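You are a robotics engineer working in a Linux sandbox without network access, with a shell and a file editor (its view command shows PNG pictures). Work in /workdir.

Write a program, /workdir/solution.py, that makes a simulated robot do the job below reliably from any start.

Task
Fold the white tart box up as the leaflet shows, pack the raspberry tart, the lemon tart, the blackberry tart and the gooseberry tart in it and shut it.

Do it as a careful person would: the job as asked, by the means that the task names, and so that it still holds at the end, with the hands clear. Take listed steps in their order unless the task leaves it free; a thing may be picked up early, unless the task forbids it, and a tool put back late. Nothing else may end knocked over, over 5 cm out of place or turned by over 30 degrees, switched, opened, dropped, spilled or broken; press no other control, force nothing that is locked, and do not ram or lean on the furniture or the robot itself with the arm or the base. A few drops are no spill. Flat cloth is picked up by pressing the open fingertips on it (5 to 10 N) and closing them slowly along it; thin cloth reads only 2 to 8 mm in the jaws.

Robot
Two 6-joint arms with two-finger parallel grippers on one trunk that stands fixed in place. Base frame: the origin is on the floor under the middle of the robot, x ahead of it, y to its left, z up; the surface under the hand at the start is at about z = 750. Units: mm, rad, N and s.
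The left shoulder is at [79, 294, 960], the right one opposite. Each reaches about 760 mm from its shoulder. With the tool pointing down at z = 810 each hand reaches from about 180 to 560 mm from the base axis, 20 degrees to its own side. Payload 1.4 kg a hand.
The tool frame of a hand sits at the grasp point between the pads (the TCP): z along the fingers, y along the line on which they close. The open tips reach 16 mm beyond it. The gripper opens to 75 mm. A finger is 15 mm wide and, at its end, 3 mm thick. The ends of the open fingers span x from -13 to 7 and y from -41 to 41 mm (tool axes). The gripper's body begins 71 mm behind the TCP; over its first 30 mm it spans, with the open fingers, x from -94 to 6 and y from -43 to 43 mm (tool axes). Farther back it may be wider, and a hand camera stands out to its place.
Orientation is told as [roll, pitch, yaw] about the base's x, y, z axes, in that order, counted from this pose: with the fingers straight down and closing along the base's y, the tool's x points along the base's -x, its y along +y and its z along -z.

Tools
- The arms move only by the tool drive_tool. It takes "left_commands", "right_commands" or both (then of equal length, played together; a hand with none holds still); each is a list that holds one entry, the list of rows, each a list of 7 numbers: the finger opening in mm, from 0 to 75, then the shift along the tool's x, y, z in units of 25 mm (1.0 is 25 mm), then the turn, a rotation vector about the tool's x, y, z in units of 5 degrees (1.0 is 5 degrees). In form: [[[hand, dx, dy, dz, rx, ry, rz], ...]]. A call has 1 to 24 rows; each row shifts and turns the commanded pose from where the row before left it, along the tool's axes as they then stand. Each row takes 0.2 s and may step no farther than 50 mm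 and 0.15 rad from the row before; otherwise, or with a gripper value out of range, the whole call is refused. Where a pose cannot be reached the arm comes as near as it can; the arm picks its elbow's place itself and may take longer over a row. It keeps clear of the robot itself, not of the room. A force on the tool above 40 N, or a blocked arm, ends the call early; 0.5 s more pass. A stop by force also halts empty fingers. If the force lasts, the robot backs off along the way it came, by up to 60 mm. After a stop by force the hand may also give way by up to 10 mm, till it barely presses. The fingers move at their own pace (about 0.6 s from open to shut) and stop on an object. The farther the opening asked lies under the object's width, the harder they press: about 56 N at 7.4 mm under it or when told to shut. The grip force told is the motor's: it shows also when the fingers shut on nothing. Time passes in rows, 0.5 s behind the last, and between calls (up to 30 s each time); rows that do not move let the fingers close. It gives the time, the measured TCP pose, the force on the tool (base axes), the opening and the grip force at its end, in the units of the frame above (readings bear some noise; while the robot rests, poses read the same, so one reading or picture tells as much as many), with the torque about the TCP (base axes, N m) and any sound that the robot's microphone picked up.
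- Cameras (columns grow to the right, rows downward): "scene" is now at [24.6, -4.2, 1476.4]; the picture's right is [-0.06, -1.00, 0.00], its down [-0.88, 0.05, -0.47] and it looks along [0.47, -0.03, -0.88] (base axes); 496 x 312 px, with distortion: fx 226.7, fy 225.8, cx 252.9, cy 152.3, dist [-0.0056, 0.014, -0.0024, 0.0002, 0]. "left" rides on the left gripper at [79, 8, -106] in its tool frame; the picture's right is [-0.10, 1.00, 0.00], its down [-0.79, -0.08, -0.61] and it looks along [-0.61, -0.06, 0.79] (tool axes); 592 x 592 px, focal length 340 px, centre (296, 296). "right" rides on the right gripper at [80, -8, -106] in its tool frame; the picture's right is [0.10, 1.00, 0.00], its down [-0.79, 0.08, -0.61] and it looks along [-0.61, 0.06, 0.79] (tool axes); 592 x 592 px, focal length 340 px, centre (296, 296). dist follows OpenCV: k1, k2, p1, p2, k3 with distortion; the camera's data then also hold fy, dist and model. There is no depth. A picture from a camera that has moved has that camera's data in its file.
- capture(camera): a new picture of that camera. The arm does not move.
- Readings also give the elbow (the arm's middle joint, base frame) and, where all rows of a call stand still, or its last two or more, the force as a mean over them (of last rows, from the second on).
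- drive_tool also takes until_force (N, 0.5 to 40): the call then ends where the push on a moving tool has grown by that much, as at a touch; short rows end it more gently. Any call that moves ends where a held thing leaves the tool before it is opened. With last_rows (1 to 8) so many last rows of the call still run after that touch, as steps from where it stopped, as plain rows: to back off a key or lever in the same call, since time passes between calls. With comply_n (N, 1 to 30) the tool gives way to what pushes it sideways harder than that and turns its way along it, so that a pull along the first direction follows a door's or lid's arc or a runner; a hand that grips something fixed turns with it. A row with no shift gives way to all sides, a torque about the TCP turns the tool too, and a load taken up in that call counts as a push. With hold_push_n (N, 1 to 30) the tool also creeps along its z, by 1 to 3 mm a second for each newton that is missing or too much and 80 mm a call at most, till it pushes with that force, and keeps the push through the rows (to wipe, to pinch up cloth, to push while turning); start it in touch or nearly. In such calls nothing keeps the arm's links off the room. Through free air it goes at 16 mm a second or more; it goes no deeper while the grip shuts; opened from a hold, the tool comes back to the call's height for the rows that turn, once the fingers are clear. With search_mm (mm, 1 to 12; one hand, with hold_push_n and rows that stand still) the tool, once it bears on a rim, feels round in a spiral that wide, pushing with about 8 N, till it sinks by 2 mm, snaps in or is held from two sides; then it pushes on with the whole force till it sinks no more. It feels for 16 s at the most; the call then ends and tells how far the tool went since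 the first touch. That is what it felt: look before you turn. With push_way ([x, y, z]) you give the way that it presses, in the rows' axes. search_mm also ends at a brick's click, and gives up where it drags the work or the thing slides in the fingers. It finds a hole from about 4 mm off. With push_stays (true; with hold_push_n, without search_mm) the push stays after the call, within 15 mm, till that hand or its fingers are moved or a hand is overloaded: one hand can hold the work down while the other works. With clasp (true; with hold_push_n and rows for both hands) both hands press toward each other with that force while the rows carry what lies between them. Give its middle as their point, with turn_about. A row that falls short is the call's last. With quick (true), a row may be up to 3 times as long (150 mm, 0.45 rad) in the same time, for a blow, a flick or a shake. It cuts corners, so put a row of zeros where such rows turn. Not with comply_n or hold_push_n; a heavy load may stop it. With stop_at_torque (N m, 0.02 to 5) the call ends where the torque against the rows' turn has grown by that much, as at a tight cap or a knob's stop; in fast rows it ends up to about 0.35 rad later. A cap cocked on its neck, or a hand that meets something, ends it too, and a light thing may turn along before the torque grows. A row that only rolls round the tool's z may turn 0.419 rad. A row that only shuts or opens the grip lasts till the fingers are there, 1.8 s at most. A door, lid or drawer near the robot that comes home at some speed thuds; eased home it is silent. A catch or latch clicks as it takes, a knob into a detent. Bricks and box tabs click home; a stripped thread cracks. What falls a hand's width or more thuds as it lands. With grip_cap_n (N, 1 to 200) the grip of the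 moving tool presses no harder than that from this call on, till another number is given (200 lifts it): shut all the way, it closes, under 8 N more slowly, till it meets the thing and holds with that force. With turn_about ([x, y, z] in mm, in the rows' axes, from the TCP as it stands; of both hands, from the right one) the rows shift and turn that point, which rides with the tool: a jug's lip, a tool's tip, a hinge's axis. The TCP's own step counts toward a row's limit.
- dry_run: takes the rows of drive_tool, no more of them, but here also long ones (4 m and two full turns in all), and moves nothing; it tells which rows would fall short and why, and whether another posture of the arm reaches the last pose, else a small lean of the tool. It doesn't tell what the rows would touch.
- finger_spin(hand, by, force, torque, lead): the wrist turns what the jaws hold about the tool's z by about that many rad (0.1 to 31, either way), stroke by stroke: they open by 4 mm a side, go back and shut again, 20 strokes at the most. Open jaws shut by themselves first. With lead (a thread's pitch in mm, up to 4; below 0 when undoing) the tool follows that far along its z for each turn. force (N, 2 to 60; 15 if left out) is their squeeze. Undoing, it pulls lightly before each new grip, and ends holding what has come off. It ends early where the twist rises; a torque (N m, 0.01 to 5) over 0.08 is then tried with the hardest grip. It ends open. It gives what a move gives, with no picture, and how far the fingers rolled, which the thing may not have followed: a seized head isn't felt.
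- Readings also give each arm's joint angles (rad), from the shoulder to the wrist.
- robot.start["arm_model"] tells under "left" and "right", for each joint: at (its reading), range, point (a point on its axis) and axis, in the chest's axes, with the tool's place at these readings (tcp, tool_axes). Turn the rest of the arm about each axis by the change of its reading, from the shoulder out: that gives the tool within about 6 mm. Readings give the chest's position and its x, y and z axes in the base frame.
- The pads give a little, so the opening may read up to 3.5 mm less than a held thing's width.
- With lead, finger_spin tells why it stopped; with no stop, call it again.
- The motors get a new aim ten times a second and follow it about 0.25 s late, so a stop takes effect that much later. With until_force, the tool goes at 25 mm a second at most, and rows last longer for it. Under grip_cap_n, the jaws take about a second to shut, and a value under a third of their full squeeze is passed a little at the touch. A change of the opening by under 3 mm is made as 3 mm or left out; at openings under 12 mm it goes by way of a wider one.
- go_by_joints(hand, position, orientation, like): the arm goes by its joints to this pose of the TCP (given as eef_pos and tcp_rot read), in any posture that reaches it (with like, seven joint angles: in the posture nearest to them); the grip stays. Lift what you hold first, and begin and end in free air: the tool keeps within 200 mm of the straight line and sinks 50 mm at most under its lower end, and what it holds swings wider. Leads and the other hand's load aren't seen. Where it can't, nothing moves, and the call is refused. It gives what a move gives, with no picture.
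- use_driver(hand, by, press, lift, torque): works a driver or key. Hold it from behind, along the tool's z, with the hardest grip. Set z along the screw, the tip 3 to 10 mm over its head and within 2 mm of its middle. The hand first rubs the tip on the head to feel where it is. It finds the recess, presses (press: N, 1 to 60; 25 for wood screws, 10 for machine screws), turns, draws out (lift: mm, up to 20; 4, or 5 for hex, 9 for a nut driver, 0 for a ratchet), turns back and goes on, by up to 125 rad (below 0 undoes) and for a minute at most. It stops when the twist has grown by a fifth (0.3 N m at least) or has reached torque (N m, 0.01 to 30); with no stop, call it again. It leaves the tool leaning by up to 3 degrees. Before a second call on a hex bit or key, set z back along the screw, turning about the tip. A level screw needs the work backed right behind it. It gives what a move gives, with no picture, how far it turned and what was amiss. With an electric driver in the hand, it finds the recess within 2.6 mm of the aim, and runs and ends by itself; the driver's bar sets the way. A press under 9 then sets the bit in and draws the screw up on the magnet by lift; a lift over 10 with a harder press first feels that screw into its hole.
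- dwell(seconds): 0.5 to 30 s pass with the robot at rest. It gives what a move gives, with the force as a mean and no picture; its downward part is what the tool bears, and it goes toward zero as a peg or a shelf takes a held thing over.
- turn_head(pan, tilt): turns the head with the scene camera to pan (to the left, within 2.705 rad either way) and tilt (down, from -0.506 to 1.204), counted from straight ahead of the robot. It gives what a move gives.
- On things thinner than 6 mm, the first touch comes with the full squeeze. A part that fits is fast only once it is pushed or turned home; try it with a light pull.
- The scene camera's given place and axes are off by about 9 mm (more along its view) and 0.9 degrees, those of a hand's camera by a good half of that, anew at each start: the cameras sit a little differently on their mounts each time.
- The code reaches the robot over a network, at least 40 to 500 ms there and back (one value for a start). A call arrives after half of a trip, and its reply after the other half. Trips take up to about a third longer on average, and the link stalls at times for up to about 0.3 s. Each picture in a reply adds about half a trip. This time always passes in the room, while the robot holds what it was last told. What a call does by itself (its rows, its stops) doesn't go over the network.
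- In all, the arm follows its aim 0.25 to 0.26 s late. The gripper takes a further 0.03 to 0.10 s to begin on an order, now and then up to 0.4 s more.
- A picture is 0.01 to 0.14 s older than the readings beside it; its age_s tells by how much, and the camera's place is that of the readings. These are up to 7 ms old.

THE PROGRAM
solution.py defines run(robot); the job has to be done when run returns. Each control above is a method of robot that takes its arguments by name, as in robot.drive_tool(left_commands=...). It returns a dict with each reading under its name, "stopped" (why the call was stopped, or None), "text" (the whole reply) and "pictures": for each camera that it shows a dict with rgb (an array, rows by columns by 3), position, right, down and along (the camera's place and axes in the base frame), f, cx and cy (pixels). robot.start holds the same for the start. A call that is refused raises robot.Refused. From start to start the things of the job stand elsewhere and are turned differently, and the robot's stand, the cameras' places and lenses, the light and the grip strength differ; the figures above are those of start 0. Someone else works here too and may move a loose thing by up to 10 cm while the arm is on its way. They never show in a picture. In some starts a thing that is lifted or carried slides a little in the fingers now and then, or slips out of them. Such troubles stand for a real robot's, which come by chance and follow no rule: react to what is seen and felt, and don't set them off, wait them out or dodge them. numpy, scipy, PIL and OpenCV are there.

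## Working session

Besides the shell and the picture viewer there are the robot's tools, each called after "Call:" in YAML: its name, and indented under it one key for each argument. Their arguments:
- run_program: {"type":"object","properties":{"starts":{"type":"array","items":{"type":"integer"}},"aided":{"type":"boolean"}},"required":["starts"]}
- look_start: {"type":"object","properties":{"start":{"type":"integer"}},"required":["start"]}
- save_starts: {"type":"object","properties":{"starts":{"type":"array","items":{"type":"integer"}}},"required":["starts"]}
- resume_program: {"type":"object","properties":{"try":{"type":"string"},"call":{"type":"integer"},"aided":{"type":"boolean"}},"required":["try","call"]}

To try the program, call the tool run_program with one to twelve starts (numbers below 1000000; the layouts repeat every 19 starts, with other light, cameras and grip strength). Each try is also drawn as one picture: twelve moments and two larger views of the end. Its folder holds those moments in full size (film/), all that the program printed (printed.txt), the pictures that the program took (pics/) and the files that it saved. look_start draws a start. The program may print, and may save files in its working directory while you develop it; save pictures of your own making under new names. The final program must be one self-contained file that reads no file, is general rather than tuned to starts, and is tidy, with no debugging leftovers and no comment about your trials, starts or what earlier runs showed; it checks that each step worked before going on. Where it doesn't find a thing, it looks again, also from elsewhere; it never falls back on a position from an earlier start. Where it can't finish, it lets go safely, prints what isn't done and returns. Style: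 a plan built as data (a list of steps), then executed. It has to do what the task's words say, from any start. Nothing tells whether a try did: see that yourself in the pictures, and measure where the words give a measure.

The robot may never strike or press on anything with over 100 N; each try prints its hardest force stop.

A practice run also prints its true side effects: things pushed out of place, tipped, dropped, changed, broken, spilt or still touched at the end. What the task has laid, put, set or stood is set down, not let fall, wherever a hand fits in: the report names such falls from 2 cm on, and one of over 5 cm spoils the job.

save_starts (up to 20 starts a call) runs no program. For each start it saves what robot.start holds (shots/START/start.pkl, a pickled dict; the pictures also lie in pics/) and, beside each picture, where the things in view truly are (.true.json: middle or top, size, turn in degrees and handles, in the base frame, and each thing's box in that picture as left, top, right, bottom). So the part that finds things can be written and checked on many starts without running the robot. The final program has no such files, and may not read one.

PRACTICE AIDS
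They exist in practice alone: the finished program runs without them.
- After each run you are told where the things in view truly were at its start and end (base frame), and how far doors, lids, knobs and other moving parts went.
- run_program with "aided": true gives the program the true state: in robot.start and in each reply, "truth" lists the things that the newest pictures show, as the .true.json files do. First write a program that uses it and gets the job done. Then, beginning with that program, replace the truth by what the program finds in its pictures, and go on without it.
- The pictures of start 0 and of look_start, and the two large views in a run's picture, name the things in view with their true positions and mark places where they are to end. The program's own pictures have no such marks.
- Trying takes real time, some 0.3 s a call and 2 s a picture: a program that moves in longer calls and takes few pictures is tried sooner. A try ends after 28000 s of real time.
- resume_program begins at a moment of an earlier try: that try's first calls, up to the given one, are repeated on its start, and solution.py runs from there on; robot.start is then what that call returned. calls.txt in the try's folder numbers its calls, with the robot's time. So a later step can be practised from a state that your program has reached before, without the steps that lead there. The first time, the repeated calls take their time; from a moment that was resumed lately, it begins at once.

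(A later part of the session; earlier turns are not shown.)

```bash
cd /workdir && cat fin/8_steps*
```

```text
# ---------------------------------------------------------------- getting ready


def find_tarts(rig, view):
    """Finds the baking sheet and the tarts that are not packed yet in the head's picture."""
    discs = [disc for disc in find_discs(view, np.array([420, 0]), 450, TABLE + RIM, 0.26)
             if rig.room.depth[rig.room.cells(disc.middle)] > -20]

    def tarts_round(middle):
        near = [disc for disc in discs if np.linalg.norm(disc.middle - middle) < 85]
        return sum(max((likeness(disc, name) for disc in near), default=0) for name in FILLINGS)

    if rig.sheet is None:
        if not discs:
            raise Trouble("there are no tarts to be seen")
        middles = [(one.middle + other.middle) / 2 for one, other in product(discs, discs)]
        rig.sheet, rig.tarts = rig.room.find_sheet(view, Frame(*max(middles, key=tarts_round)[:2], 0)), {}
    seen = name_tarts(discs, dict.fromkeys(FILLINGS, rig.sheet.origin) | rig.all_tarts())
    rig.tarts |= {name: middle for name, middle in seen.items() if name not in rig.packed}
    rig.sort_things()


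def find_things(rig):
    """Finds the flat blank, the table and the tarts."""
    rig.park(*HANDS)
    for pan, swing in ((-0.1, 60), (-0.35, 180), (0.15, 180)):
        rig.call("turn_head", pan=pan, tilt=1.1)
        rig.room = rig.eye = rig.sheet = None
        with suppress(Trouble):
            find_tarts(rig, rig.survey(reach=260, swing=swing))
            if len(rig.tarts) == len(FILLINGS):
                return
    raise Trouble("the blank and the four tarts are not all to be seen")


def viewpoints(rig, hand):
    """Six poses, all turned differently, from which a hand's camera sees the flat blank."""
    chance, foot = np.random.default_rng(1), rig.box.local(rig.arms[hand].chain.points[0])
    for spin in np.linspace(-80, 80, 6):
        options = []
        for x, y, lean, pitch, roll, slant, far in chance.uniform((-70, -170, 0, -10, -20, 17, 190),
                                                                 (70, 150, 25, 15, 20, 40, 320), (60, 7)):
            facing = np.degrees(np.arctan2(y - foot[1], x - foot[0]))
            rotation = attitude(facing, lean) @ DOWN @ about(EZ, spin) @ about(EX, roll) @ attitude(0, pitch)
            tip = np.array([x, y, 0]) - rotation @ (far * np.array([-sin(slant), 0, cos(slant)]) + CAMERA)
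            if tip[2] > 55:
                options.append(Option(hand, far / 100, [Pose(tip, rotation, 75)]))
        best = options[(np.minimum(rig.comfort([rig.box], options, 35)[0], 30) - [one.cost for one in options]).argmax()]
        yield best.poses[0]


def calibrate(rig):
    """Learns where the hands and cameras truly are, from pictures of the flat blank."""
    rig.eye = None
    rig.survey()
    guess = rig.box
    for hand in HANDS[::-1]:
        arm, pictures = rig.arms[hand], []
        arm.sightings, tints = [], []
        for pose in viewpoints(rig, hand):
            rig.travel(hand, pose)
            view = rig.view(hand)
            pictures.append(view.rgb)
            view.spread = np.repeat([0.05, 12.0], 3)
            fit = align(view, guess, rig.shape, 60, 12)
            view.pose, view.spread = fit.pose, np.repeat([0.1, 30.0], 3)
            fit = Fit(view, fit.box, rig.shape, [0.01] * 3).refine(4, 2, 2)
            if fit.share > 0.75 and fit.length > 250:
                arm.add_sighting(arm.joints(rig.reply), fit)
                tints.append((view.wood, view.white))
        pixels = find_finger_tips(pictures)
        arm.tips = None if pixels is None else ((view.focal, view.centre), pixels, rig.width(hand))
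        rig.park(hand)
        if len(arm.sightings) < 3:
            raise Trouble(f"the {hand} hand has seen too little of the blank")
        rig.tints[hand] = np.median(tints, 0)
    view = rig.survey()
    if rig.box.distance(guess) > 8:
        raise Trouble("the blank has moved")
    rig.box = fit_errors(list(rig.arms.values()), guess)
    view.spread = np.repeat([0.02, 12.0], 3)
    rig.eye = Fit(view, rig.box, rig.shape, [0.01] * 3).refine(30, 20, 12, 7, 4, 4).pose
    find_tarts(rig, rig.survey(reach=10, swing=2))


# ---------------------------------------------------------------- the sides


class Pinch:
    """A hand over a flat side wall, with one finger on the base and the other beyond the wall's edge."""

    def __init__(self, grip):
        panel = PANELS[grip.name]
        self.grip, self.out, self.axis, self.length = grip, panel.out, panel.axis, panel.length
        self.hinge = panel.hinge + panel.axis * grip.along + EZ * CARD / 2
        self.rotation = grip.on(Shape({grip.name: 90})).rotation

    def pose(self, inside, roll, width, height=0, press=0, jaws=None):
        """The inner tip stands so far inside the crease, and the hand is rolled about it."""
        tilt = about(self.axis, roll)
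        return Pose(self.hinge - inside * self.out + height * EZ + tilt @ self.out * width / 2, tilt @ self.rotation,
                    width if jaws is None else jaws, -press * EZ)

    def span(self, inside, angle, overlap, length=None):
        """Roll and opening for the wall at this angle, with its edge (or a point nearer) so far up the outer finger."""
        x, z = np.array([cos(angle), sin(angle)]) * (length or self.length) + (inside, 0)
        width = np.sqrt(x * x + z * z - overlap * overlap)
        return np.degrees(np.arctan2(z, x) - np.arctan2(overlap, width)), width

    def biting(self, angle, overlap, width=None, out=0):
        """The upright hand with the wall's edge so far up its outer finger."""
        width = overlap / np.tan(np.radians(angle)) + CARD / sin(angle) if width is None else width
        edge = self.hinge + self.out * (self.length * cos(angle) + CARD / 2 * sin(angle))
        return Pose(edge + self.out * (out - width / 2) + EZ * (self.length * sin(angle) - CARD - overlap), self.rotation, width)


def pinch_options(rig, sides):
    options = []
    for side in sides:
        for grip in grips(side, (-45, -22, 0, 22, 45), (-12, 0, 12)):
            pinch = Pinch(grip)
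            poses = [pinch.pose(20, 0, 75, 30), pinch.pose(20, -2, 75), pinch.pose(14, 34, 58),
                     grip.around(Shape({side: 50}), Shape({side: 90}), 50).back(45)]
            if min(rig.shape.but({side: 0}).gap(pose.balls()[8:], family(side)) for pose in poses) > 3:
                cost = abs(grip.along) / 10 + abs(grip.lean) / 2
                options += [Option(hand, cost + (hand == "left") * 2, poses, pinch) for hand in HANDS]
    return options


def nick(rig, hand, pinch, angle):
    """Pinches a wall by its edge and rolls the hand, so that the crease keeps a first bend."""
    flat, press = angle < 5, 14
    roll, overlap, squeeze = (-2.2, 0, 13) if flat else (-0.5, pinch.length * sin(angle) + 0.5, 8)
    top = 38 + 1.2 * angle
    rig.go(hand, pinch.pose(20, roll, 75, 6), speed=6, rest=2)
    rig.glance(hand, 12, 3)
    rig.go(hand, pinch.pose(20, roll, 75, 5), rest=1)
    rig.settle(hand)
    rig.go(hand, pinch.pose(20, roll, 75), pinch.pose(20, roll, 75, press=press), speed=3, rest=2)
    press += np.clip(0.6 * (22 - rig.reply[hand + "_contact_force"][2]), -4, 6)
    closing = [pinch.pose(20 + flat * (width - 75) / 4, roll, width, press=press) for width in (72, 69, *range(68, 59, -1))]
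    rig.go(hand, *closing[:2], speed=99, cap=200)
    rig.go(hand, *(pose.but(width=0) for pose in closing[2:]), speed=99, rest=2, cap=squeeze)
    width = rig.width(hand)
    inside = width - pinch.length * cos(angle)
    if inside > 5:
        path = [pinch.pose(inside, early, width, 0, press, 0) for early in np.arange(roll, 3, 0.6)]
        path += [pinch.pose(inside, *pinch.span(inside, now, overlap), 0, press, 0) for now in np.arange(angle + 6, top + 1, 2)]
        rig.go(hand, *path, speed=99, rest=20)
        roll = pinch.span(inside, top, overlap)[0]
    inside = max(inside, 5)
    opening = np.linspace(rig.width(hand), 75, 5)[1:]
    rig.go(hand, *(pinch.pose(inside, roll, width, press=8) for width in opening), speed=99, cap=200)
    rig.go(hand, pinch.pose(inside, roll, 75), pinch.pose(inside, roll, 75, 8), pinch.pose(inside, 0, 75, 8),
           pinch.pose(20, 0, 75, 30), spin=5)
    rig.shape = rig.shape.but({pinch.grip.name: rest_after(top)})


def bite(rig, hand, pinch, angle):
    """Shuts the upright jaws on a wall that stands up a little, which draws it upright between them."""
    overlap, grip = min(pinch.length * sin(angle) - 4, 14), pinch.grip
    width = pinch.biting(angle, overlap).width
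    rig.go(hand, pinch.biting(angle, overlap, 75, 10), speed=5, rest=1)
    rig.go(hand, pinch.biting(angle, overlap, width + 6, 3), speed=4, rest=2, cap=200)
    path = [pinch.biting(now, overlap) for now in (angle, angle, *np.arange(angle, 88.1, 2))]
    rig.go(hand, *(pose.but(width=(pose.width - 12) * (pose.width > 24)) for pose in path), speed=99)
    rig.pause(4)
    rig.shape = rig.shape.but({grip.name: 50 if rig.width(hand) > 1 else angle})
    let_side_go(rig, hand, Grip(grip.name, grip.along, pinch.length - overlap, grip.lean, grip.flip))


def raise_side(rig, sides):
    """Brings the handiest of these side walls a stage further up."""
    options = pinch_options(rig, sides)
    if max(rig.shape[side] for side in SIDES) > 35:
        ground = np.r_[ON_TABLE * [1, 0.8, 1], [PANELS[sides[0]].out * 150]]
        arrange(rig, [options], (385, -225, -10), ground=ground)
    for i, option in enumerate(options):
        pinch = option.detail
        depth = rig.room.depth[rig.room.cells(rig.box.world(pinch.hinge + 57 * pinch.out))]
        options[i] = option._replace(cost=option.cost + 2 * max(0, 5 - depth) - rig.shape[pinch.grip.name])
    hand, _, poses, pinch = choose(rig, options)
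    side = pinch.grip.name
    rig.park(OTHER[hand])
    rig.travel(hand, poses[0])
    rig.sight(hand)
    (bite if rig.shape[side] > 14.5 else nick)(rig, hand, pinch, rig.shape[side])
    rig.inspect({side: (0, 64)})


def fold_side(rig, side):
    """Folds a side wall far over, so that it springs back upright."""
    stages = [rig.shape.but({side: angle}) for angle in (90, 120, 150, 88)]
    options = grip_options(rig.shape, grips(side, (-45, -20, 0, 20, 45), range(-40, 41, 10), 28), stages, 56)
    option = take_side_to(rig, options, (385, -230, -10) if side == "far side" else (360, -215, -20))
    hand, grip = option.hand, option.detail[0]
    lead(rig, hand, grip, stages[0], stages[2], 4, press=4)
    rig.pause(8)
    lead(rig, hand, grip, stages[2], stages[3], 7, press=2)
    leave(rig, hand, grip.on(stages[3]))
    rig.shape = rig.shape.but({side: 87} | dict.fromkeys(family(side)[1:], -14))
    rig.inspect({side: (44, 100)})


def stand_sides(rig, count):
    """Works on the side walls until so many of them stand."""
    for _ in range(10):
        low = sorted((side for side in SIDES if rig.shape[side] < 80), key=lambda side: -rig.shape[side])
        if len(low) <= len(SIDES) - count:
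            return
        if rig.shape[low[0]] > 35:
            fold_side(rig, low[0])
        else:
            raise_side(rig, low)
    raise Trouble("the side wall does not stay up")


def ear_options(rig, ear):
    """Holds on an ear from above. Where the fingers widen toward the crease, they keep farther from it."""
    side, up = PANELS[ear].parent, PANELS[ear].axis @ PANELS[PANELS[ear].parent].out
    top, depth, lean = (140, 35, 90) if "front" in ear else (149, 39, 80)
    stages = [rig.shape.but({side: 90, ear: angle}) for angle in (max(0, rig.shape[ear]), 45, 90, top, rest_after(top))]
    holds = [Grip(ear, 8 * up, 33, 90 * up, up), Grip(ear, 8 * up, depth, lean * up, -up)]
    return grip_options(rig.shape, holds, stages, 50)


def fold_ears(rig, ears):
    """Turns the ears in while the left hand keeps the blank from spinning."""
    ears, pins, hint = [ear for ear in ears if rig.shape[ear] < 60], [], (390, -260, 0)
    for x, heading, lean, roll in product((-55, 0, 55), range(45, 151, 15), (30, 45, 53), (90, 270)):
        spot = Pose((x, 174, 4.5), about(EZ, heading) @ about(EY, lean) @ attitude(roll))
        pins.append(Option("left", abs(x) / 30 + (lean > 50), [spot.but(shift=40 * EZ), spot]))
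    holds = [ear_options(rig, ear) for ear in ears]
    helpers = [beside(rig, pins, choose(rig, options, [Frame(*hint)]), place=Frame(*hint)) for options in holds]
    arrange(rig, holds + helpers, hint)
    pinned = None
    for ear in ears:
        option = choose(rig, ear_options(rig, ear))
        grip, stages = option.detail
        spot = choose(rig, beside(rig, [one._replace(cost=-6) if one.poses is pinned else one for one in pins], option))
        if spot.poses is not pinned:
            rig.park("right")
            unpin(rig, "left")
            pin(rig, spot, 8)
            pinned = spot.poses
        take(rig, option)
        lead(rig, "right", grip, stages[0], stages[3], 5.5)
        rig.pause(7)
        lead(rig, "right", grip, stages[3], stages[4], 6)
        leave(rig, "right", grip.on(stages[4]), 30)
        rig.shape = rig.shape.but({ear: stages[4][ear]})
    unpin(rig, "left")
    rig.inspect(dict.fromkeys(ears, (50, 100)))


# ---------------------------------------------------------------- the front and back walls

HEMMED = dict.fromkeys(("front wall", "far front ear", "near front ear", *SIDES), 89.5) | {"wall top": 81, "inner wall": 99}


def tipping(first, wall, top):
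    """The hand's way as it tips the box. It bears down only once it is over the wall, lest the box turn in the jaws."""
    panel, poses = PANELS[wall], []
    for share in np.linspace(0, 1, top // 5 + 1):
        tilt = about(panel.axis, -top * share)
        lift, press = np.interp(share, (0, 0.1, 0.55, 0.8), (0, 7, 7, 0)), np.interp(share, (0.7, 0.95), (0, 6))
        poses.append(Pose(panel.hinge + tilt @ (first.tip - panel.hinge) + lift * EZ, tilt @ first.rotation, 0, -press * EZ))
    return poses


def tip_box(rig, wall, top, side_angle, rest, hint):
    """Creases a wall by tipping the box onto it against the table."""
    options, lying = [], Shape({name: rig.shape[name] for name in family("lid")[1:]})
    for option in side_options(rig, ["near side"], range(-50, 51, 5)):
        grip = option.detail[0]
        path = tipping(grip.on(rig.shape.but({"near side": side_angle})), wall, top)
        lever = (PANELS[wall].hinge - path[0].tip) @ PANELS[wall].out
        if lever < 75 and lying.gap(path[-1].balls()) > 4:
            options.append(Option(option.hand, option.cost + (lever - 45) / 4,
                                  option.poses[:3] + path[3::3] + path[-1:], (grip, path)))
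    hand, _, _, (grip, path) = take_side_to(rig, options, hint, 0.04)
    rig.go(hand, path[0], spin=3)
    rig.go(hand, *path[:len(path) // 2], spin=4, speed=10)
    rig.go(hand, *path[len(path) // 2:], spin=4, speed=10)
    rig.pause(8)
    rig.go(hand, *path[::-1], spin=5, speed=15)
    let_side_go(rig, hand, grip)
    rig.shape = rig.shape.but({wall: rest})
    rig.inspect({wall: (0, 60)})
< truncated lines 290-582 >
...sc.middle + offset)
             for disc in find_discs(view, rig.box.world(near) - offset, 130, TABLE + RIM - offset[2], 0.35)]
    return {name: rig.box.local(middle) for name, middle in name_tarts(discs, rig.all_tarts()).items()}


def follow_tart(rig, hand, name):
    """Looks at a tart from above; says how far it is from where it was thought to be."""
    middle = rig.box.local(rig.tarts[name])
    seen = spot_tarts(rig, hand, middle).get(name)
    if seen is None:
        raise Trouble(f"the {name} tart is not where it should be")
    rig.tarts[name] = rig.box.world(seen)
    if np.abs(seen[:2] - SLOTS[name]).max() < 16:
        rig.packed[name] = seen
    return (seen - middle) * [1, 1, 0]


def holds_tart(rig, hand):
    return rig.width(hand) < 55 and (rig.width(hand) > TART_JAWS + 1.5 or rig.reply[hand + "_gripper_force"] > 1)


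def make_ready(rig):
    """Slides the box to where the tarts can be set in and, if one place serves for both, the lid be shut."""
    find_tarts(rig, rig.survey())
    demands = [place_options(rig, name, pick_options(rig, name)) for name in FILLINGS if name not in rig.packed]
    demands = [options for options in demands if options]
    place = best_place(rig, demands + lid_demands(rig), SHUTTING_PLACE, 0.03, BASE)
    if min(rig.worth([place], options).max() for options in demands) < 5:
        place = best_place(rig, demands, SHUTTING_PLACE, 0.02, BASE)
    bring(rig, place)


def pack(rig, name):
    """Takes a tart gently by its rim and sets it in its place in the box."""
    rig.tarts[name] = rig.all_tarts()[name]
    rig.packed.pop(name, None)
    find_tarts(rig, rig.survey())
    rig.inspect({})
    hand, _, _, (pick, place) = best_route(rig, name)
    rig.park(OTHER[hand])
    rig.travel(hand, pick.but(shift=(OVER_WALL + 15) * EZ))
    for height, most in ((50, 25), (24, 12)):
        shift = follow_tart(rig, hand, name)
        if name in rig.packed:
            return
        if np.linalg.norm(shift) > most:
            raise Trouble(f"the {name} tart has moved")
        pick = pick.but(shift=shift)
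        rig.go(hand, pick.but(shift=height * EZ), speed=10, rest=1)
    rig.settle(hand, within=3)
    rig.go(hand, pick, speed=6, rest=1)
    rig.go(hand, pick.but(width=pick.width - 6), rest=1, cap=TART_GRIP)
    rig.go(hand, pick.but(width=TART_JAWS), rest=14)
    if not holds_tart(rig, hand):
        raise Trouble(f"the {name} tart is not in the jaws")
    carry_tart(rig, hand, name, pick, place)
    follow_tart(rig, hand, name)
    if name not in rig.packed:
        raise Trouble(f"the {name} tart is not in its place")


def carry_tart(rig, hand, name, pick, place):
    """Takes the tart in the jaws to the box; if that goes wrong while it is still held, it is put back."""
    arm, way, box = rig.arms[hand], route(pick, place), rig.box
    arm.holding = True
    try:
        rig.go(hand, way[0], speed=7)
        rig.go(hand, *way, speed=16, spin=5, rest=1)
        if not rig.glance(hand):
            lookout = choose(rig, [Option(hand, -rise / 3, [pose.but(shift=rise * EZ)])
                                   for pose in way[:-4:-1] for rise in (20, 55)]).poses[0]
            rig.go(hand, lookout, speed=12, rest=1)
            rig.sight(hand, 110, 25)
            rig.go(hand, lookout, way[-1], speed=12)
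        set_down(rig, hand, place)
    except Trouble:
        rig.pause(2)
        if arm.holding and holds_tart(rig, hand):
            way = [pose.seen_from(rig.box, box) for pose in way]
            reached = np.argmin([np.linalg.norm(pose.tip - rig.goal(hand).tip) for pose in way])
            rig.go(hand, *way[reached::-1], speed=16, spin=5)
            set_down(rig, hand, pick.seen_from(rig.box, box))
        raise
    finally:
        rig.tarts[name] = rig.box.world(np.r_[rig.goal(hand).tip[:2], RIM])


def set_down(rig, hand, pose):
    """Lowers the tart in the jaws to this pose, lets it go and rises."""
    held = pose.but(width=TART_JAWS)
    rig.go(hand, held.but(shift=(rig.goal(hand).tip[2] - pose.tip[2]) * EZ), held.but(shift=30 * EZ), speed=8, rest=1)
    rig.settle(hand, within=4)
    rig.go(hand, held.but(shift=8 * EZ), speed=6)
    rig.arms[hand].holding = False
    rig.go(hand, held, speed=3, rest=2)
    rig.go(hand, pose.but(width=62), rest=8)
    rig.go(hand, pose.but(width=62, shift=(OVER_WALL + 15) * EZ), speed=10, rest=1, cap=200)


def check_tarts(rig):
    """Looks into the box once more; a tart that is not seen in its place is seen to."""
    rig.inspect({})
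    lookouts = [Option(hand, lean / 10, [at_tart(np.zeros(2), yaw, lean, 75).but(shift=130 * EZ)])
                for hand, yaw, lean in product(HANDS, range(0, 360, 30), TART_LEANS)]
    hand, _, (pose,), _ = choose(rig, [option for option in lookouts if rig.shape.gap(option.poses[0].balls()) > 25])
    rig.park(OTHER[hand])
    rig.travel(hand, pose)
    seen = spot_tarts(rig, hand, np.zeros(3))
    for name in FILLINGS:
        if name not in seen or np.abs(seen[name][:2] - SLOTS[name]).max() > 20:
            pack(rig, name)


# ---------------------------------------------------------------- the lid


def slanted(slope, sideways, yaw):
    """A hand whose fingers point down and by slope toward the box's front."""
    return about(EX, slope) @ about(EY, -sideways) @ attitude(yaw)


def lid_options(rig):
    """Ways for a finger tip to raise the lid from behind and bring it over until the wings are between the sides.

    Each row has the angles of the back wall and the lid, how far from its crease the lid is pushed, and the way gone.
    """
    wall, lid = rig.shape["back wall"], max(rig.shape["lid"], 0)
    rows = [(wall - 8, 0, 152, 0), (wall + 10, 3, 160, 0.1), (65, 8, 160, 0.3), (90, 12, 152, 0.5), (91, 30, 130, 0.6),
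            (91, 48, 104, 0.7), (91, 62, 90, 0.8)]
    stages = [with_lid(rig.shape, np.clip(back, wall - 8, 91), max(over, lid)) for back, over, _, _ in rows]
    options = []
    for yaw, first, middle, sideways in product(range(0, 360, 45), (50, 70), (30, 45, 60), (0, 25, 40, 55)):
        slopes = np.interp([row[3] for row in rows], (0, 0.5, 1), (first, middle, 38))
        poses = [Pose(stage.point("lid", (-20 * gone, PANELS["lid"].hinge[1] - far, -2)), slanted(slope, sideways, yaw))
                 for stage, (_, _, far, gone), slope in zip(stages, rows, slopes)]
        gap = min(stage.gap(pose.but(shift=-4 * stage.places["lid"][0][:, 2]).balls()) for stage, pose in zip(stages, poses))
        if gap > -4:
            options.append(Option("right", (70 - first + abs(45 - middle)) / 10 + max(0, sideways - 40) / 5,
                                  [poses[0].back(50)] + poses))
    return options


def stop_options(rig, hand, spot, slopes, way_in, lids):
    """Ways to stand the finger tips, better apart than together, against a wall and clear of the lid at these angles."""
    options, stages = [], [with_lid(rig.shape, 90, lid, 55) for lid in lids]
    for slope, sideways, yaw in product(slopes, (0, 20, 40), range(0, 360, 45)):
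        apart = yaw % 180 == 90 and not sideways
        pose = Pose(spot, slanted(slope, sideways, yaw), 50 * apart)
        gap = min(stage.gap(pose.balls()[8:]) for stage in stages)
        if gap > 8:
            options.append(Option(hand, max(0, 20 - gap) / 2 + 4 * (not apart) + sideways / 20,
                                  [pose.but(shift=shift) for shift in way_in] + [pose]))
    return options


def tuck_options(rig):
    """Ways for one finger to hold the lid down while the other folds the flap until that lies flat on it, and leads it in.

    Each row has the lid's rise, the hand's roll against it, how far the front tip is past the crease, opening and push.
    """
    rows = ((23, 23, 42, 74, 0), (23, 24, 21, 70, 0), (23, 29, 11, 66, 2), (23, 30, -1, 62, 4), (23, 25, -7, 62, 5),
            (16, 22, -6, 62, 6), (6, 20, -6, 62, 6), (4, 8, 4, 69, 3), (0, -4, 13, 75, 1))
    options = []
    for sideways, yaw in [*product((-15, 0, 15, 30), (0, 180)), (-30, 180), (40, 0), (50, 0)]:
        poses = []
        for rise, roll, past, width, push in rows:
            lid = with_lid(rig.shape, 88, 92 - rise)
            middle = lid.point("lid", (0, PANELS["flap"].hinge[1] - past + width / 2 * cos(roll), width / 2 * sin(roll)))
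            poses.append(Pose(middle, slanted(rise - roll, sideways, yaw), width,
                              push * (lid.places["lid"][0][:, 1] - 0.6 * EZ)))
        above, away = poses[0].but(shift=40 * EZ), poses[-1].but(shift=50 * EZ, push=np.zeros(3))
        options.append(Option("left", abs(sideways) / 7, [above, *poses, away]))
    return options


def lid_demands(rig):
    return [lid_options(rig), tuck_options(rig),
            stop_options(rig, "left", (0, 96, 34), (-57, -54, -45), [(0, 15, 30), (0, 8, 0)], (48, 55, 62)),
            stop_options(rig, "right", (0, -97, 40), (25, 35, 45), [(0, -35, 30), (0, -28, 0)], (78,))]


def with_lid(shape, *angles):
    return shape.but(dict(zip((*HINGES, "flap"), angles)))


def see_lid(rig):
    """Finds how the lid stands: roughly with the head's camera, then from nearby. No tart shows through a lid."""
    def doubt_lid():
        back, lid = (rig.shape[hinge] for hinge in HINGES)
        rig.other_shapes = [with_lid(rig.shape, min(back + more, 90), min(lid + more, 92)) for more in (-12, 12)]

    def merit(fit):
        lid = view.silhouette(fit.box, fit.shape, fit.pose, ["lid"])
        return fit.support() + 0.4 * fit.covering(fit.shape) - 5 * (fillings & lid).sum()

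    doubt_lid()
    rig.park(*HANDS)
    view, loose = rig.view("scene"), min(rig.shape["flap"], 58)
    fillings = opened(view.tone < -0.5, 4)
    untucked = (31, 0), (45, 0), (45, 17), (48, 33), (49, 49), (68, 45), (86, 45), (86, 68)
    guesses = [with_lid(rig.shape, *angles, loose) for angles in untucked]
    guesses += [with_lid(rig.shape, 87, 83, 100), with_lid(rig.shape, 88, 92, 92)]
    box = max((align(view, rig.box, guess, 130, 25) for guess in guesses), key=merit).box
    fit = max((Fit(view, box, guess, [8, 8, 3], dict.fromkeys(HINGES, 5.0)).refine(20, 14, 9, 6, 4, 3) for guess in guesses),
              key=merit)
    rig.box, rig.shape = fit.box, fit.shape
    for name in WINGS if is_tucked(fit.shape) else ():
        inside, outside = (fit.shape.but({name: angle}) for angle in (95, 0))
        rig.shape = rig.shape.but({name: 0 if fit.covering(outside) > fit.covering(inside) + 120 else 95})
    doubt_lid()
    rig.inspect({name: (rig.shape[name] - 16, min(rig.shape[name] + 16, 96)) for name in HINGES})
    rig.other_shapes = []


def lower_lid(rig):
    """Brings the lid over with one hand while the other keeps the box from sliding, and guides the flap in."""
    lids, tucks, fronts, backs = demands = lid_demands(rig)
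    if min(rig.worth([rig.box], options).max() for options in demands) < 5:
        arrange(rig, demands, SHUTTING_PLACE, 0.06, BASE)
    pairs = [(tuck, choose(rig, beside(rig, lids, tuck._replace(poses=tuck.poses[:2]), slice(-1, None)))) for tuck in tucks]
    tuck, lid = max(pairs, key=lambda pair: rig.worth([rig.box], pair).min())
    front, back = choose(rig, beside(rig, fronts, lid)), choose(rig, beside(rig, backs, tuck))
    rig.park("right")
    rig.travel("left", front.poses[0])
    rig.go("left", *front.poses, speed=6, rest=1)
    if rig.lag("left") > 12:
        raise Trouble("the front wall is not where it should be")
    rig.travel("right", lid.poses[0])
    try:
        raise_lid(rig, lid.poses)
        rig.go("left", front.poses[-1].but(shift=(0, 45, 20)))
        rig.travel("left", tuck.poses[0], -1)
        rig.go("left", tuck.poses[1], speed=6, rest=2)
        if rig.lag("left") > 14:
            rig.go("left", tuck.poses[0].but(shift=(0, 50, 0)), speed=12)
            raise Trouble("the lid is not where it should be")
    except Trouble:
        reached = np.argmin([np.linalg.norm(pose.tip - rig.goal("right").tip) for pose in lid.poses])
        rig.go("right", *lid.poses[reached::-1], speed=12, spin=5)
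        rig.shape = with_lid(rig.shape, 43, 25)
        raise
    rig.shape = with_lid(rig.shape, 88, 69)
    rig.go("right", lid.poses[-1].but(shift=(0, -30, 30)))
    rig.travel("right", back.poses[0], -1)
    rig.go("right", *back.poses[1:], speed=8)
    *folding, flat = tuck.poses[2:6]
    rig.go("left", *folding, flat, flat.but(shift=-10 * EY), speed=3, spin=3, rest=3)
    felt = (rig.where("left").tip - flat.tip) * EY
    rig.go("left", *(pose.but(shift=felt) for pose in tuck.poses[5:8]), speed=3, spin=3, rest=3)
    rig.go("left", *(pose.but(shift=felt) for pose in tuck.poses[8:-1]), speed=3, spin=3, rest=6)
    rig.go("right", *back.poses[::-1], speed=8)
    rig.go("left", tuck.poses[-1].but(shift=felt), speed=6)
    rig.shape = with_lid(rig.shape, 88, 92, 92)


def raise_lid(rig, poses):
    """Pushes the lid up and over with the right hand, and feels whether a wing catches."""
    for part in (poses[1:-3], *([pose] for pose in poses[-3:])):
        rig.go("right", *part, speed=8, spin=4, rest=2)
        if rig.lag("right") > 13:
            raise Trouble("a wing has caught on the box")
    rig.shape = with_lid(rig.shape, 90, max(62, rig.shape["lid"]))


def press_lid(rig):
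    """Presses the lid down level with a finger tip."""
    spots = [Pose((0, 58, 51), slanted(slope, sideways, yaw))
             for slope, sideways, yaw in product((0, -20), (0, 20, 40), range(0, 360, 45))]
    hand, _, (above, level), _ = choose(rig, [Option(hand, 30 * (1 + spot.rotation[2, 2]), [spot.but(shift=60 * EZ), spot])
                                              for spot in spots for hand in HANDS])
    rig.park(OTHER[hand])
    rig.travel(hand, above)
    rig.go(hand, level, speed=5, rest=2)
    rig.go(hand, level.but(push=-4 * EZ), rest=12)
    rig.go(hand, level.but(shift=14 * EZ), speed=5)
    rig.go(hand, above)
    rig.shape = with_lid(rig.shape, 88, 92, 92)


def is_tucked(shape):
    return shape["flap"] >= 80 and shape["back wall"] + shape["lid"] > 150


def mend_lid(rig):
    """Bends a wing or the flap again that has given way."""
    rig.inspect(dict.fromkeys(WINGS, (0, 116)))
    for name in WINGS:
        if rig.shape[name] < 85:
            bend_wing(rig, name)
    rig.inspect({"flap": (-20, 84)})
    if rig.shape["flap"] < 36:
        fold_flap(rig, "flap", 96, SHUTTING_PLACE)


def shut_lid(rig):
    """Shuts the lid from wherever it stands, and looks whether it has stayed shut."""
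    if rig.attempt in (1, 3) and sum(rig.shape[hinge] for hinge in HINGES) < 108:
        mend_lid(rig)
    for action in (lower_lid, press_lid)[is_tucked(rig.shape):]:
        action(rig)
        see_lid(rig)
        if not is_tucked(rig.shape):
            raise Trouble("the flap is not inside the front wall")
    if min(rig.shape[name] for name in WINGS) < 45:
        raise Trouble("a wing has stayed outside")
    if sum(rig.shape[hinge] for hinge in HINGES) < 177 - 2 * rig.attempt:
        raise Trouble("the lid does not lie level")
```

```bash
cd /workdir && sed -n 286,586p fin/8_steps.py
```

```text
    rig.go(hand, *path[::-1], spin=5, speed=15)
    let_side_go(rig, hand, grip)
    rig.shape = rig.shape.but({wall: rest})
    rig.inspect({wall: (0, 60)})


def on_inner_wall(wall, top, inner, depth):
    """A point on the outside of the inner wall, and the way into it, with the three front creases at these angles."""
    shape = Shape({"front wall": wall, "wall top": top, "inner wall": inner})
    return shape.point("inner wall", (0, PANELS["inner wall"].hinge[1] + depth, 0)), shape.places["inner wall"][0][:, 2]


def hemming(slope):
    """The left hand with its fingers pointing down and by slope toward the box's back."""
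    return about(EX, -slope) @ attitude(0, 22)


def softening(wall):
    """The shut fingers raise the front wall, bend the wall top over the ears and draw it back to bend it further."""
    poses = []
    for *place, slope, force, down in (
            (wall - 10, 0, 0, 22, 50, 0, 0), (wall + 8, 1, 1, 24, 50, 1, 0), (68, 3, 3, 28, 50, 2, 0),
            (90, 6, 5, 30, 50, 2, 0), (90, 32, 10, 30, 45, 2, 0), (88, 58, 12, 28, 40, 2, 0), (80, 80, 10, 26, 35, 0, 4),
            (65, 95, 7, 26, 35, 0, 5), (50, 106, 4, 26, 35, 0, 6), (38, 114, 2, 26, 35, 0, 6)):
        spot, inward = on_inner_wall(*place)
        poses.append(Pose(spot - 2 * inward, hemming(slope), 0, force * inward - down * EZ))
    return [poses[0].but(shift=(0, 35, 60)), poses[0].but(shift=(0, 30, 12))] + poses


def closing():
    """The lower finger stands the front wall up; only then the upper one turns the inner wall down past the ears."""
    def pose(y, z, slope, width, force):
        return Pose((0, y, z) - hemming(slope)[:, 1] * width / 2, hemming(slope), width, -force * EY)

    poses = [pose(*row) for row in ((175, 34, 60, 50, 0), (145, 27, 60, 50, 0), (112, 29, 60, 50, 1), (93, 31, 58, 50, 2))]
    for top, inner, depth, height in ((64, 2, 28, 31), (78, 3, 28, 31), (90, 8, 28, 30), (90, 32, 32, 24), (90, 58, 39, 16)):
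        _, inside, above = on_inner_wall(90, top, inner, depth)[0] - (0, 93, height)
        poses.append(pose(93, height, np.degrees(np.arctan2(above, -inside)), np.hypot(inside, above), 1.5))
    return poses


def seat_tabs(rig, pinched):
    """Pinches the double wall. Rolling the jaws one way lifts the tabs over the base, and the other way sinks them."""
    rig.go("left", pinched, speed=2)
    rig.go("left", pinched.but(width=0), rest=4)
    for slope in (4, 12):
        if rig.width("left") > 13:
            rig.go("left", Pose(pinched.tip, hemming(slope)), spin=3, rest=3)
    doubled = rig.width("left") < 15
    rig.go("left", Pose(pinched.tip, hemming(-6)), spin=3, rest=10)
    for squeeze, lower in ((25, 0), (15, 0), (10, 1), (7, 2), (4, 3)):
        rig.go("left", pinched.but(width=0, shift=-lower * EZ), rest=5, cap=squeeze)
    rig.go("left", pinched.but(width=16, shift=-lower * EZ), rest=2, cap=200)
    rig.go("left", pinched.but(width=60), rest=2)
    rig.go("left", pinched.but(width=60, shift=58 * EZ), speed=12)
    if doubled and rig.clicks < 2:
        top = pinched.but(tip=(0, 88, 51), width=4)
        rig.go("left", top.but(shift=12 * EZ), rest=3)
        rig.go("left", top, *(top.but(push=(0, sideways, -10)) for sideways in (0, 3, -3, 3, 0)), top, speed=4)
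    rig.go("left", pinched.but(width=60, shift=83 * EZ), speed=12)


def hem(rig):
    """Turns the wall top and the inner wall over the ears and pinches them down until both tabs click."""
    soften, close = softening(min(rig.shape["front wall"], 50)), closing()
    pinched = Pose((0, 88, 16), hemming(-3), 12)
    work = Option("left", 0, soften + close + [pinched, pinched.but(shift=85 * EZ)])
    spots = [Pose((0, y, CARD), about(EX, lean) @ attitude(yaw))
             for y, yaw, lean in product((-45, -25), range(0, 360, 45), (0, 15, 30))]
    pins = [Option("right", 40 * (1 + spot.rotation[2, 2]), [spot.but(shift=75 * EZ), spot])
            for spot in spots if rig.shape.gap(spot.balls()[6:], ["base"]) > 10]
    arrange(rig, [[work], pins], (380, -185, -10), 0.08)
    rig.park("left")
    pin(rig, choose(rig, beside(rig, pins, work)), 12)
    if rig.shape["front wall"] > 75:
        rig.travel("left", pinched.but(width=50, shift=60 * EZ))
        rig.go("left", pinched.but(width=50), speed=8, cap=200)
    else:
        if rig.shape["wall top"] < 35:
            rig.travel("left", soften[0])
            rig.go("left", *soften[1:3], speed=8, cap=200)
            rig.go("left", *soften[3:], speed=4)
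            rig.pause(7)
            free = soften[-1].but(push=np.zeros(3))
            rig.go("left", free, free.but(shift=(0, 15, 25)), free.but(shift=(0, 45, 40)), speed=6)
            rig.shape = rig.shape.but({"front wall": 44, "wall top": 66})
            rig.go("left", close[0].but(shift=15 * EZ), close[0], speed=12)
        else:
            rig.travel("left", close[0])
        rig.go("left", close[1], speed=8, cap=200)
        rig.go("left", *close[2:4], speed=4)
        rig.go("left", *close[4:], speed=3, spin=3)
        rig.pause(2)
    rig.shape = rig.shape.but(HEMMED)
    seat_tabs(rig, pinched)
    unpin(rig, "right", 80)
    if rig.clicks < 2:
        raise Trouble("the tabs have not both clicked")
    rig.locked = HEMMED


# ---------------------------------------------------------------- the lid's wings and flap

WINGS = ("near wing", "far wing")
WING_PIN = 45


def raise_back_wall(rig):
    tip_box(rig, "back wall", 90, 90, 30, (380, -100, -10))


def fold_flap(rig, name, top, hint):
    """Takes a wing or the flap by its faces, in the air, and turns it to the angle top."""
    shape, options = rig.shape, []
    toward_flap = np.sign(PANELS[name].axis @ -EY)
    alongs = [toward_flap * along for along in (-30, -5, 20, 40)] if toward_flap else (-45, 0, 45)
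    candidates = grips(name, alongs, range(-60, 61, 12), 18)
    for ahead, raised in product((0, 15, 30), (-8, 0, 15, 30)):
        first = shape.but({name: shape[name] + ahead})
        last = shape.but({name: top + 4, "back wall": shape["back wall"] + raised})
        stages = [first, blend(first, last, 0.5), last, shape.but({name: max(rest_after(top) + 3, first[name])})]
        options += grip_options(shape, candidates, stages, 72, ahead / 8 + abs(raised) / 6)
    arrange(rig, [options], hint, 0.015, BASE)
    option = choose(rig, options)
    grip, stages = option.detail
    rig.park("left")
    take(rig, option)
    lead(rig, "right", grip, stages[0], stages[2], 5)
    rig.pause(8)
    lead(rig, "right", grip, stages[2], stages[3], 7)
    leave(rig, "right", grip.on(stages[3]), 30)
    rig.shape = rig.shape.but({name: rest_after(top)})
    rig.inspect({name: (0, max(rest_after(top), shape[name]) + 14)})


def bend_wing(rig, name):
    """Bends a wing as far as one hold allows; the near one needs two holds."""
    if name == "near wing" and rig.shape[name] < 48:
        fold_flap(rig, name, 116, (410, -170, 12))
    else:
        fold_flap(rig, name, 148, (410, -150, -70))


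def laying_flat(shape, pinch):
    """The way of open jaws that come down astride a wing and lay the lid on the table."""
    low, inner_tip, flat = pinch.pose(WING_PIN, 0, 75), pinch.pose(WING_PIN, 0, 0).tip, lid_laid_flat(shape)
    poses = [low.but(shift=blend(shape, flat, share).point("lid", inner_tip) - inner_tip) for share in (0, 0.4, 0.7, 1)]
    return [poses[0].but(shift=62 * EZ), poses[0].but(shift=12 * EZ)] + poses


def pressing(pinch, angle, press=13):
    """The jaws' way as they fold a wing flat. Its edge keeps sliding toward the finger's tip, or it would lock there."""
    overlaps = (62, 78, 90, 105, 122), (36, 38, 31.5, 23, 16)
    spans = [pinch.span(WING_PIN, now, np.interp(now, *overlaps)) for now in np.linspace(angle, 122, 7)]
    spans += [pinch.span(WING_PIN, now, 0, 26) for now in (137, 149, 161, 172)]
    return [pinch.pose(WING_PIN, max(roll, 3), width, press=press - 3 * (width < 44))
            for roll, width in [(3, 75), (spans[0][0], 75)] + spans]


def rocking_options(rig, grip):
    """Ways to raise the lid by its wing. With the lid flat the box rocks onto its back wall, and it may stay so."""
    standing, options = rig.shape.but({grip.name: 99}), []
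    stages = [blend(lid_laid_flat(standing), standing, share) for share in np.linspace(0, 1, 5)]
    for lean in range(-36, 37, 6):
        poses = [Grip(grip.name, grip.along, 10, lean, grip.flip).on(stage) for stage in stages]
        if stages[0].gap(poses[0].but(width=40).balls()[12:], [grip.name]) > 5:
            options.append(Option("right", abs(lean - grip.lean) / 6, poses + [poses[-1].back(55)]))
    return options


def press_wing(rig, name):
    """One finger pins the lid to the table; the other leads the wing nearly flat onto it, so that it stays in."""
    for least in (48, 70):
        if rig.shape[name] < least:
            bend_wing(rig, name)
    options, flat, angle = [], lid_laid_flat(rig.shape), min(rig.shape[name], 90)
    for grip in grips(name, (-25, 0, 25), range(-24, 25, 12)):
        pinch = Pinch(grip)
        poses = laying_flat(rig.shape, pinch)[:3] + pressing(pinch, angle - 4)
        gap = min(shape.gap(np.array([pose.balls()[12:] for pose in part]), [name]).min()
                  for shape, part in ((rig.shape, poses[:3]), (flat, poses[3:])))
        if gap > 3:
            options.append(Option("right", abs(grip.along) / 12 + abs(grip.lean) / 6 + max(0, 12 - gap) / 2, poses, pinch))
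    hint, ground = (400, -110, -10), np.r_[BASE, [PANELS[name].hinge * [0.8, 1.1, 0]]]
    rocks = rocking_options(rig, choose(rig, options, [Frame(*hint)]).detail.grip)
    arrange(rig, [options, rocks], hint, 0.01, ground)
    hand, _, poses, pinch = choose(rig, options)
    rocking = choose(rig, rocking_options(rig, pinch.grip)).poses
    rig.park(OTHER[hand])
    rig.travel(hand, poses[0])
    down = laying_flat(rig.expect_box(hand), pinch)
    rig.go(hand, *down[:2], speed=10, rest=1, cap=200)
    rig.settle(hand)
    low, unsure = down[-1].but(shift=6 * EZ), {}
    with suppress(Trouble):
        rig.go(hand, *down[2:-1], low.but(shift=6 * EZ), speed=8)
        rig.go(hand, down[-1], pressing(pinch, angle, 5)[0], speed=3, rest=2)
        path = pressing(pinch, angle - 4, 5 + 0.85 * (17 - rig.reply[hand + "_contact_force"][2]))
        rig.go(hand, *path, speed=2, spin=2)
        rig.pause(7)
        angle, unsure = 97, {name: (0, 116)}
        rig.go(hand, *path[:0:-1], speed=4, spin=5)
    rig.go(hand, low, speed=4, spin=5)
    rig.go(hand, rocking[0].but(width=40), speed=8, spin=5)
    rig.go(hand, rocking[0].but(width=20), rocking[0], rest=3)
    rig.go(hand, *rocking[1:-1], speed=8, spin=4)
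    leave(rig, hand, rocking[-2])
    rig.shape = rig.shape.but({name: angle - 1})
    rig.inspect(unsure)


# ---------------------------------------------------------------- the tarts

SLOTS = {"raspberry": (34, -36), "lemon": (-34, -36), "blackberry": (34, 32), "gooseberry": (-34, 32)}
TART_LEANS = (0, 10, 20, 28, 36)
TART_GRIP, TART_JAWS = 2.5, 43  # The jaws stop at this force, and in any case at this opening.
OVER_WALL, SHUTTING_PLACE = 67, (410, -130, 0)


def at_tart(middle, yaw, lean, width):
    """The fingers on both sides of a tart's rim."""
    rotation = attitude(yaw, lean)
    return Pose(np.r_[middle[:2], RIM] + rotation @ [3, 0, 10], rotation, width)


def tart_options(rig, middle, others, width):
    """Ways to stand round a tart, clear of the card and of the other tarts; the details are the leans."""
    choices = list(product(range(0, 360, 15), TART_LEANS))
    poses = [at_tart(middle, yaw, lean, width) for yaw, lean in choices]
    balls = np.array([pose.balls() for pose in poses])
    gaps = np.minimum(rig.shape.gap(balls + [0, 0, 5, 0]), rig.shape.gap(balls + [0, 0, 25, 0]))
    for other in others:
        beside_it = np.maximum(np.linalg.norm(balls[..., :2] - other[:2], axis=-1) - TART_RADIUS, 0)
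        gaps = np.minimum(gaps, (np.hypot(beside_it, np.maximum(balls[..., 2] - RIM - 2, 0)) - balls[..., 3]).min(-1))
    return [Option(hand, max(0, 9 - gap) + lean / 10, [pose.but(shift=OVER_WALL * EZ), pose], lean)
            for (_, lean), pose, gap in zip(choices, poses, gaps) for hand in HANDS if gap > -1]


def pick_options(rig, name):
    """Ways to take a tart where it is, each with all that speaks against it."""
    tarts = {other: rig.box.local(middle) for other, middle in rig.all_tarts().items()}
    middle = tarts.pop(name)
    options = tart_options(rig, middle, tarts.values(), 74) or tart_options(rig, middle, tarts.values(), 62)
    if not options:
        raise Trouble(f"there is no room round the {name} tart")
    outward = middle - rig.box.local(rig.sheet.origin)
    outward /= np.linalg.norm(outward[:2])
    high = rig.comfort([rig.box], [option._replace(poses=option.poses[:1]) for option in options], 5)[0]
    comfort = np.minimum(high, rig.comfort([rig.box], options, -30)[0])
    return [option._replace(cost=option.cost + AT_EASE - min(room, AT_EASE)
                            + 6 * abs(np.prod(outward @ option.poses[1].rotation @ [[0, 1], [1, 0], [0, 0]])))
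            for option, room in zip(options, comfort)]


def place_options(rig, name, picks):
    """Ways to set a tart in its place, each burdened with the best way to take it with that hand and lean."""
    others = [rig.packed.get(other, np.r_[SLOTS[other], RIM]) for other in SLOTS
              if other in rig.packed or list(SLOTS).index(other) < list(SLOTS).index(name)]
    shifts = plan_grid((0, 0), 8, 2, RIM).reshape(-1, 3)
    spots = shifts + np.r_[SLOTS[name], 0]
    crowding = sum(np.maximum(0, 66 - np.linalg.norm(spots - other, axis=1)) ** 2 for other in others)
    spot = spots[(crowding + 0.4 * (shifts ** 2).sum(1)).argmin()]
    burden = {(option.hand, option.detail): option.cost for option in sorted(picks, key=lambda option: -option.cost)}
    return [option._replace(cost=option.cost + burden[option.hand, option.detail])
            for option in tart_options(rig, spot, others, 62) if burden.get((option.hand, option.detail), np.inf) < 30]


def route(pick, place):
    """The way of a tart: low over the table, and just over the wall near the box."""
    poses = [pick.toward(place, share) for share in np.linspace(0, 1, 12)]
    return [pose.but(width=TART_JAWS, shift=EZ * np.interp(np.abs(pose.tip[:2]).max(), (140, 180), (OVER_WALL, 34)))
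            for pose in poses]


def best_route(rig, name):
    picks = pick_options(rig, name)
    places = place_options(rig, name, picks)
    if not places:
        raise Trouble(f"the {name} tart is out of reach")
    options = []
    for i in np.argsort(-rig.worth([rig.box], places)[0])[:12]:
        place = places[i]
        alike = sorted((pick for pick in picks if (pick.hand, pick.detail) == (place.hand, place.detail)),
                       key=lambda pick: pick.cost)[:8]
        for pick in alike:
            way = route(pick.poses[1], place.poses[1])
            turning = np.linalg.norm(rotvec(way[0].rotation.T @ way[-1].rotation))
            gap = rig.shape.gap(np.array([pose.but(width=55).balls() for pose in way])).min()
            options.append(Option(place.hand, place.cost + pick.cost - alike[0].cost + turning + 2 * max(0, 12 - gap),
                                  way + place.poses[1:], (pick.poses[1], place.poses[1])))
    return options[rig.worth([rig.box], options, -20)[0].argmax()]


def spot_tarts(rig, hand, near):
    """The tarts that a hand's camera sees about this point, in the box frame as that hand has it."""
    view, offset = rig.view(hand), rig.arms[hand].offset
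    discs = [disc._replace(middle=disc.middle + offset)
             for disc in find_discs(view, rig.box.world(near) - offset, 130, TABLE + RIM - offset[2], 0.35)]
    return {name: rig.box.local(middle) for name, middle in name_tarts(discs, rig.all_tarts()).items()}
```

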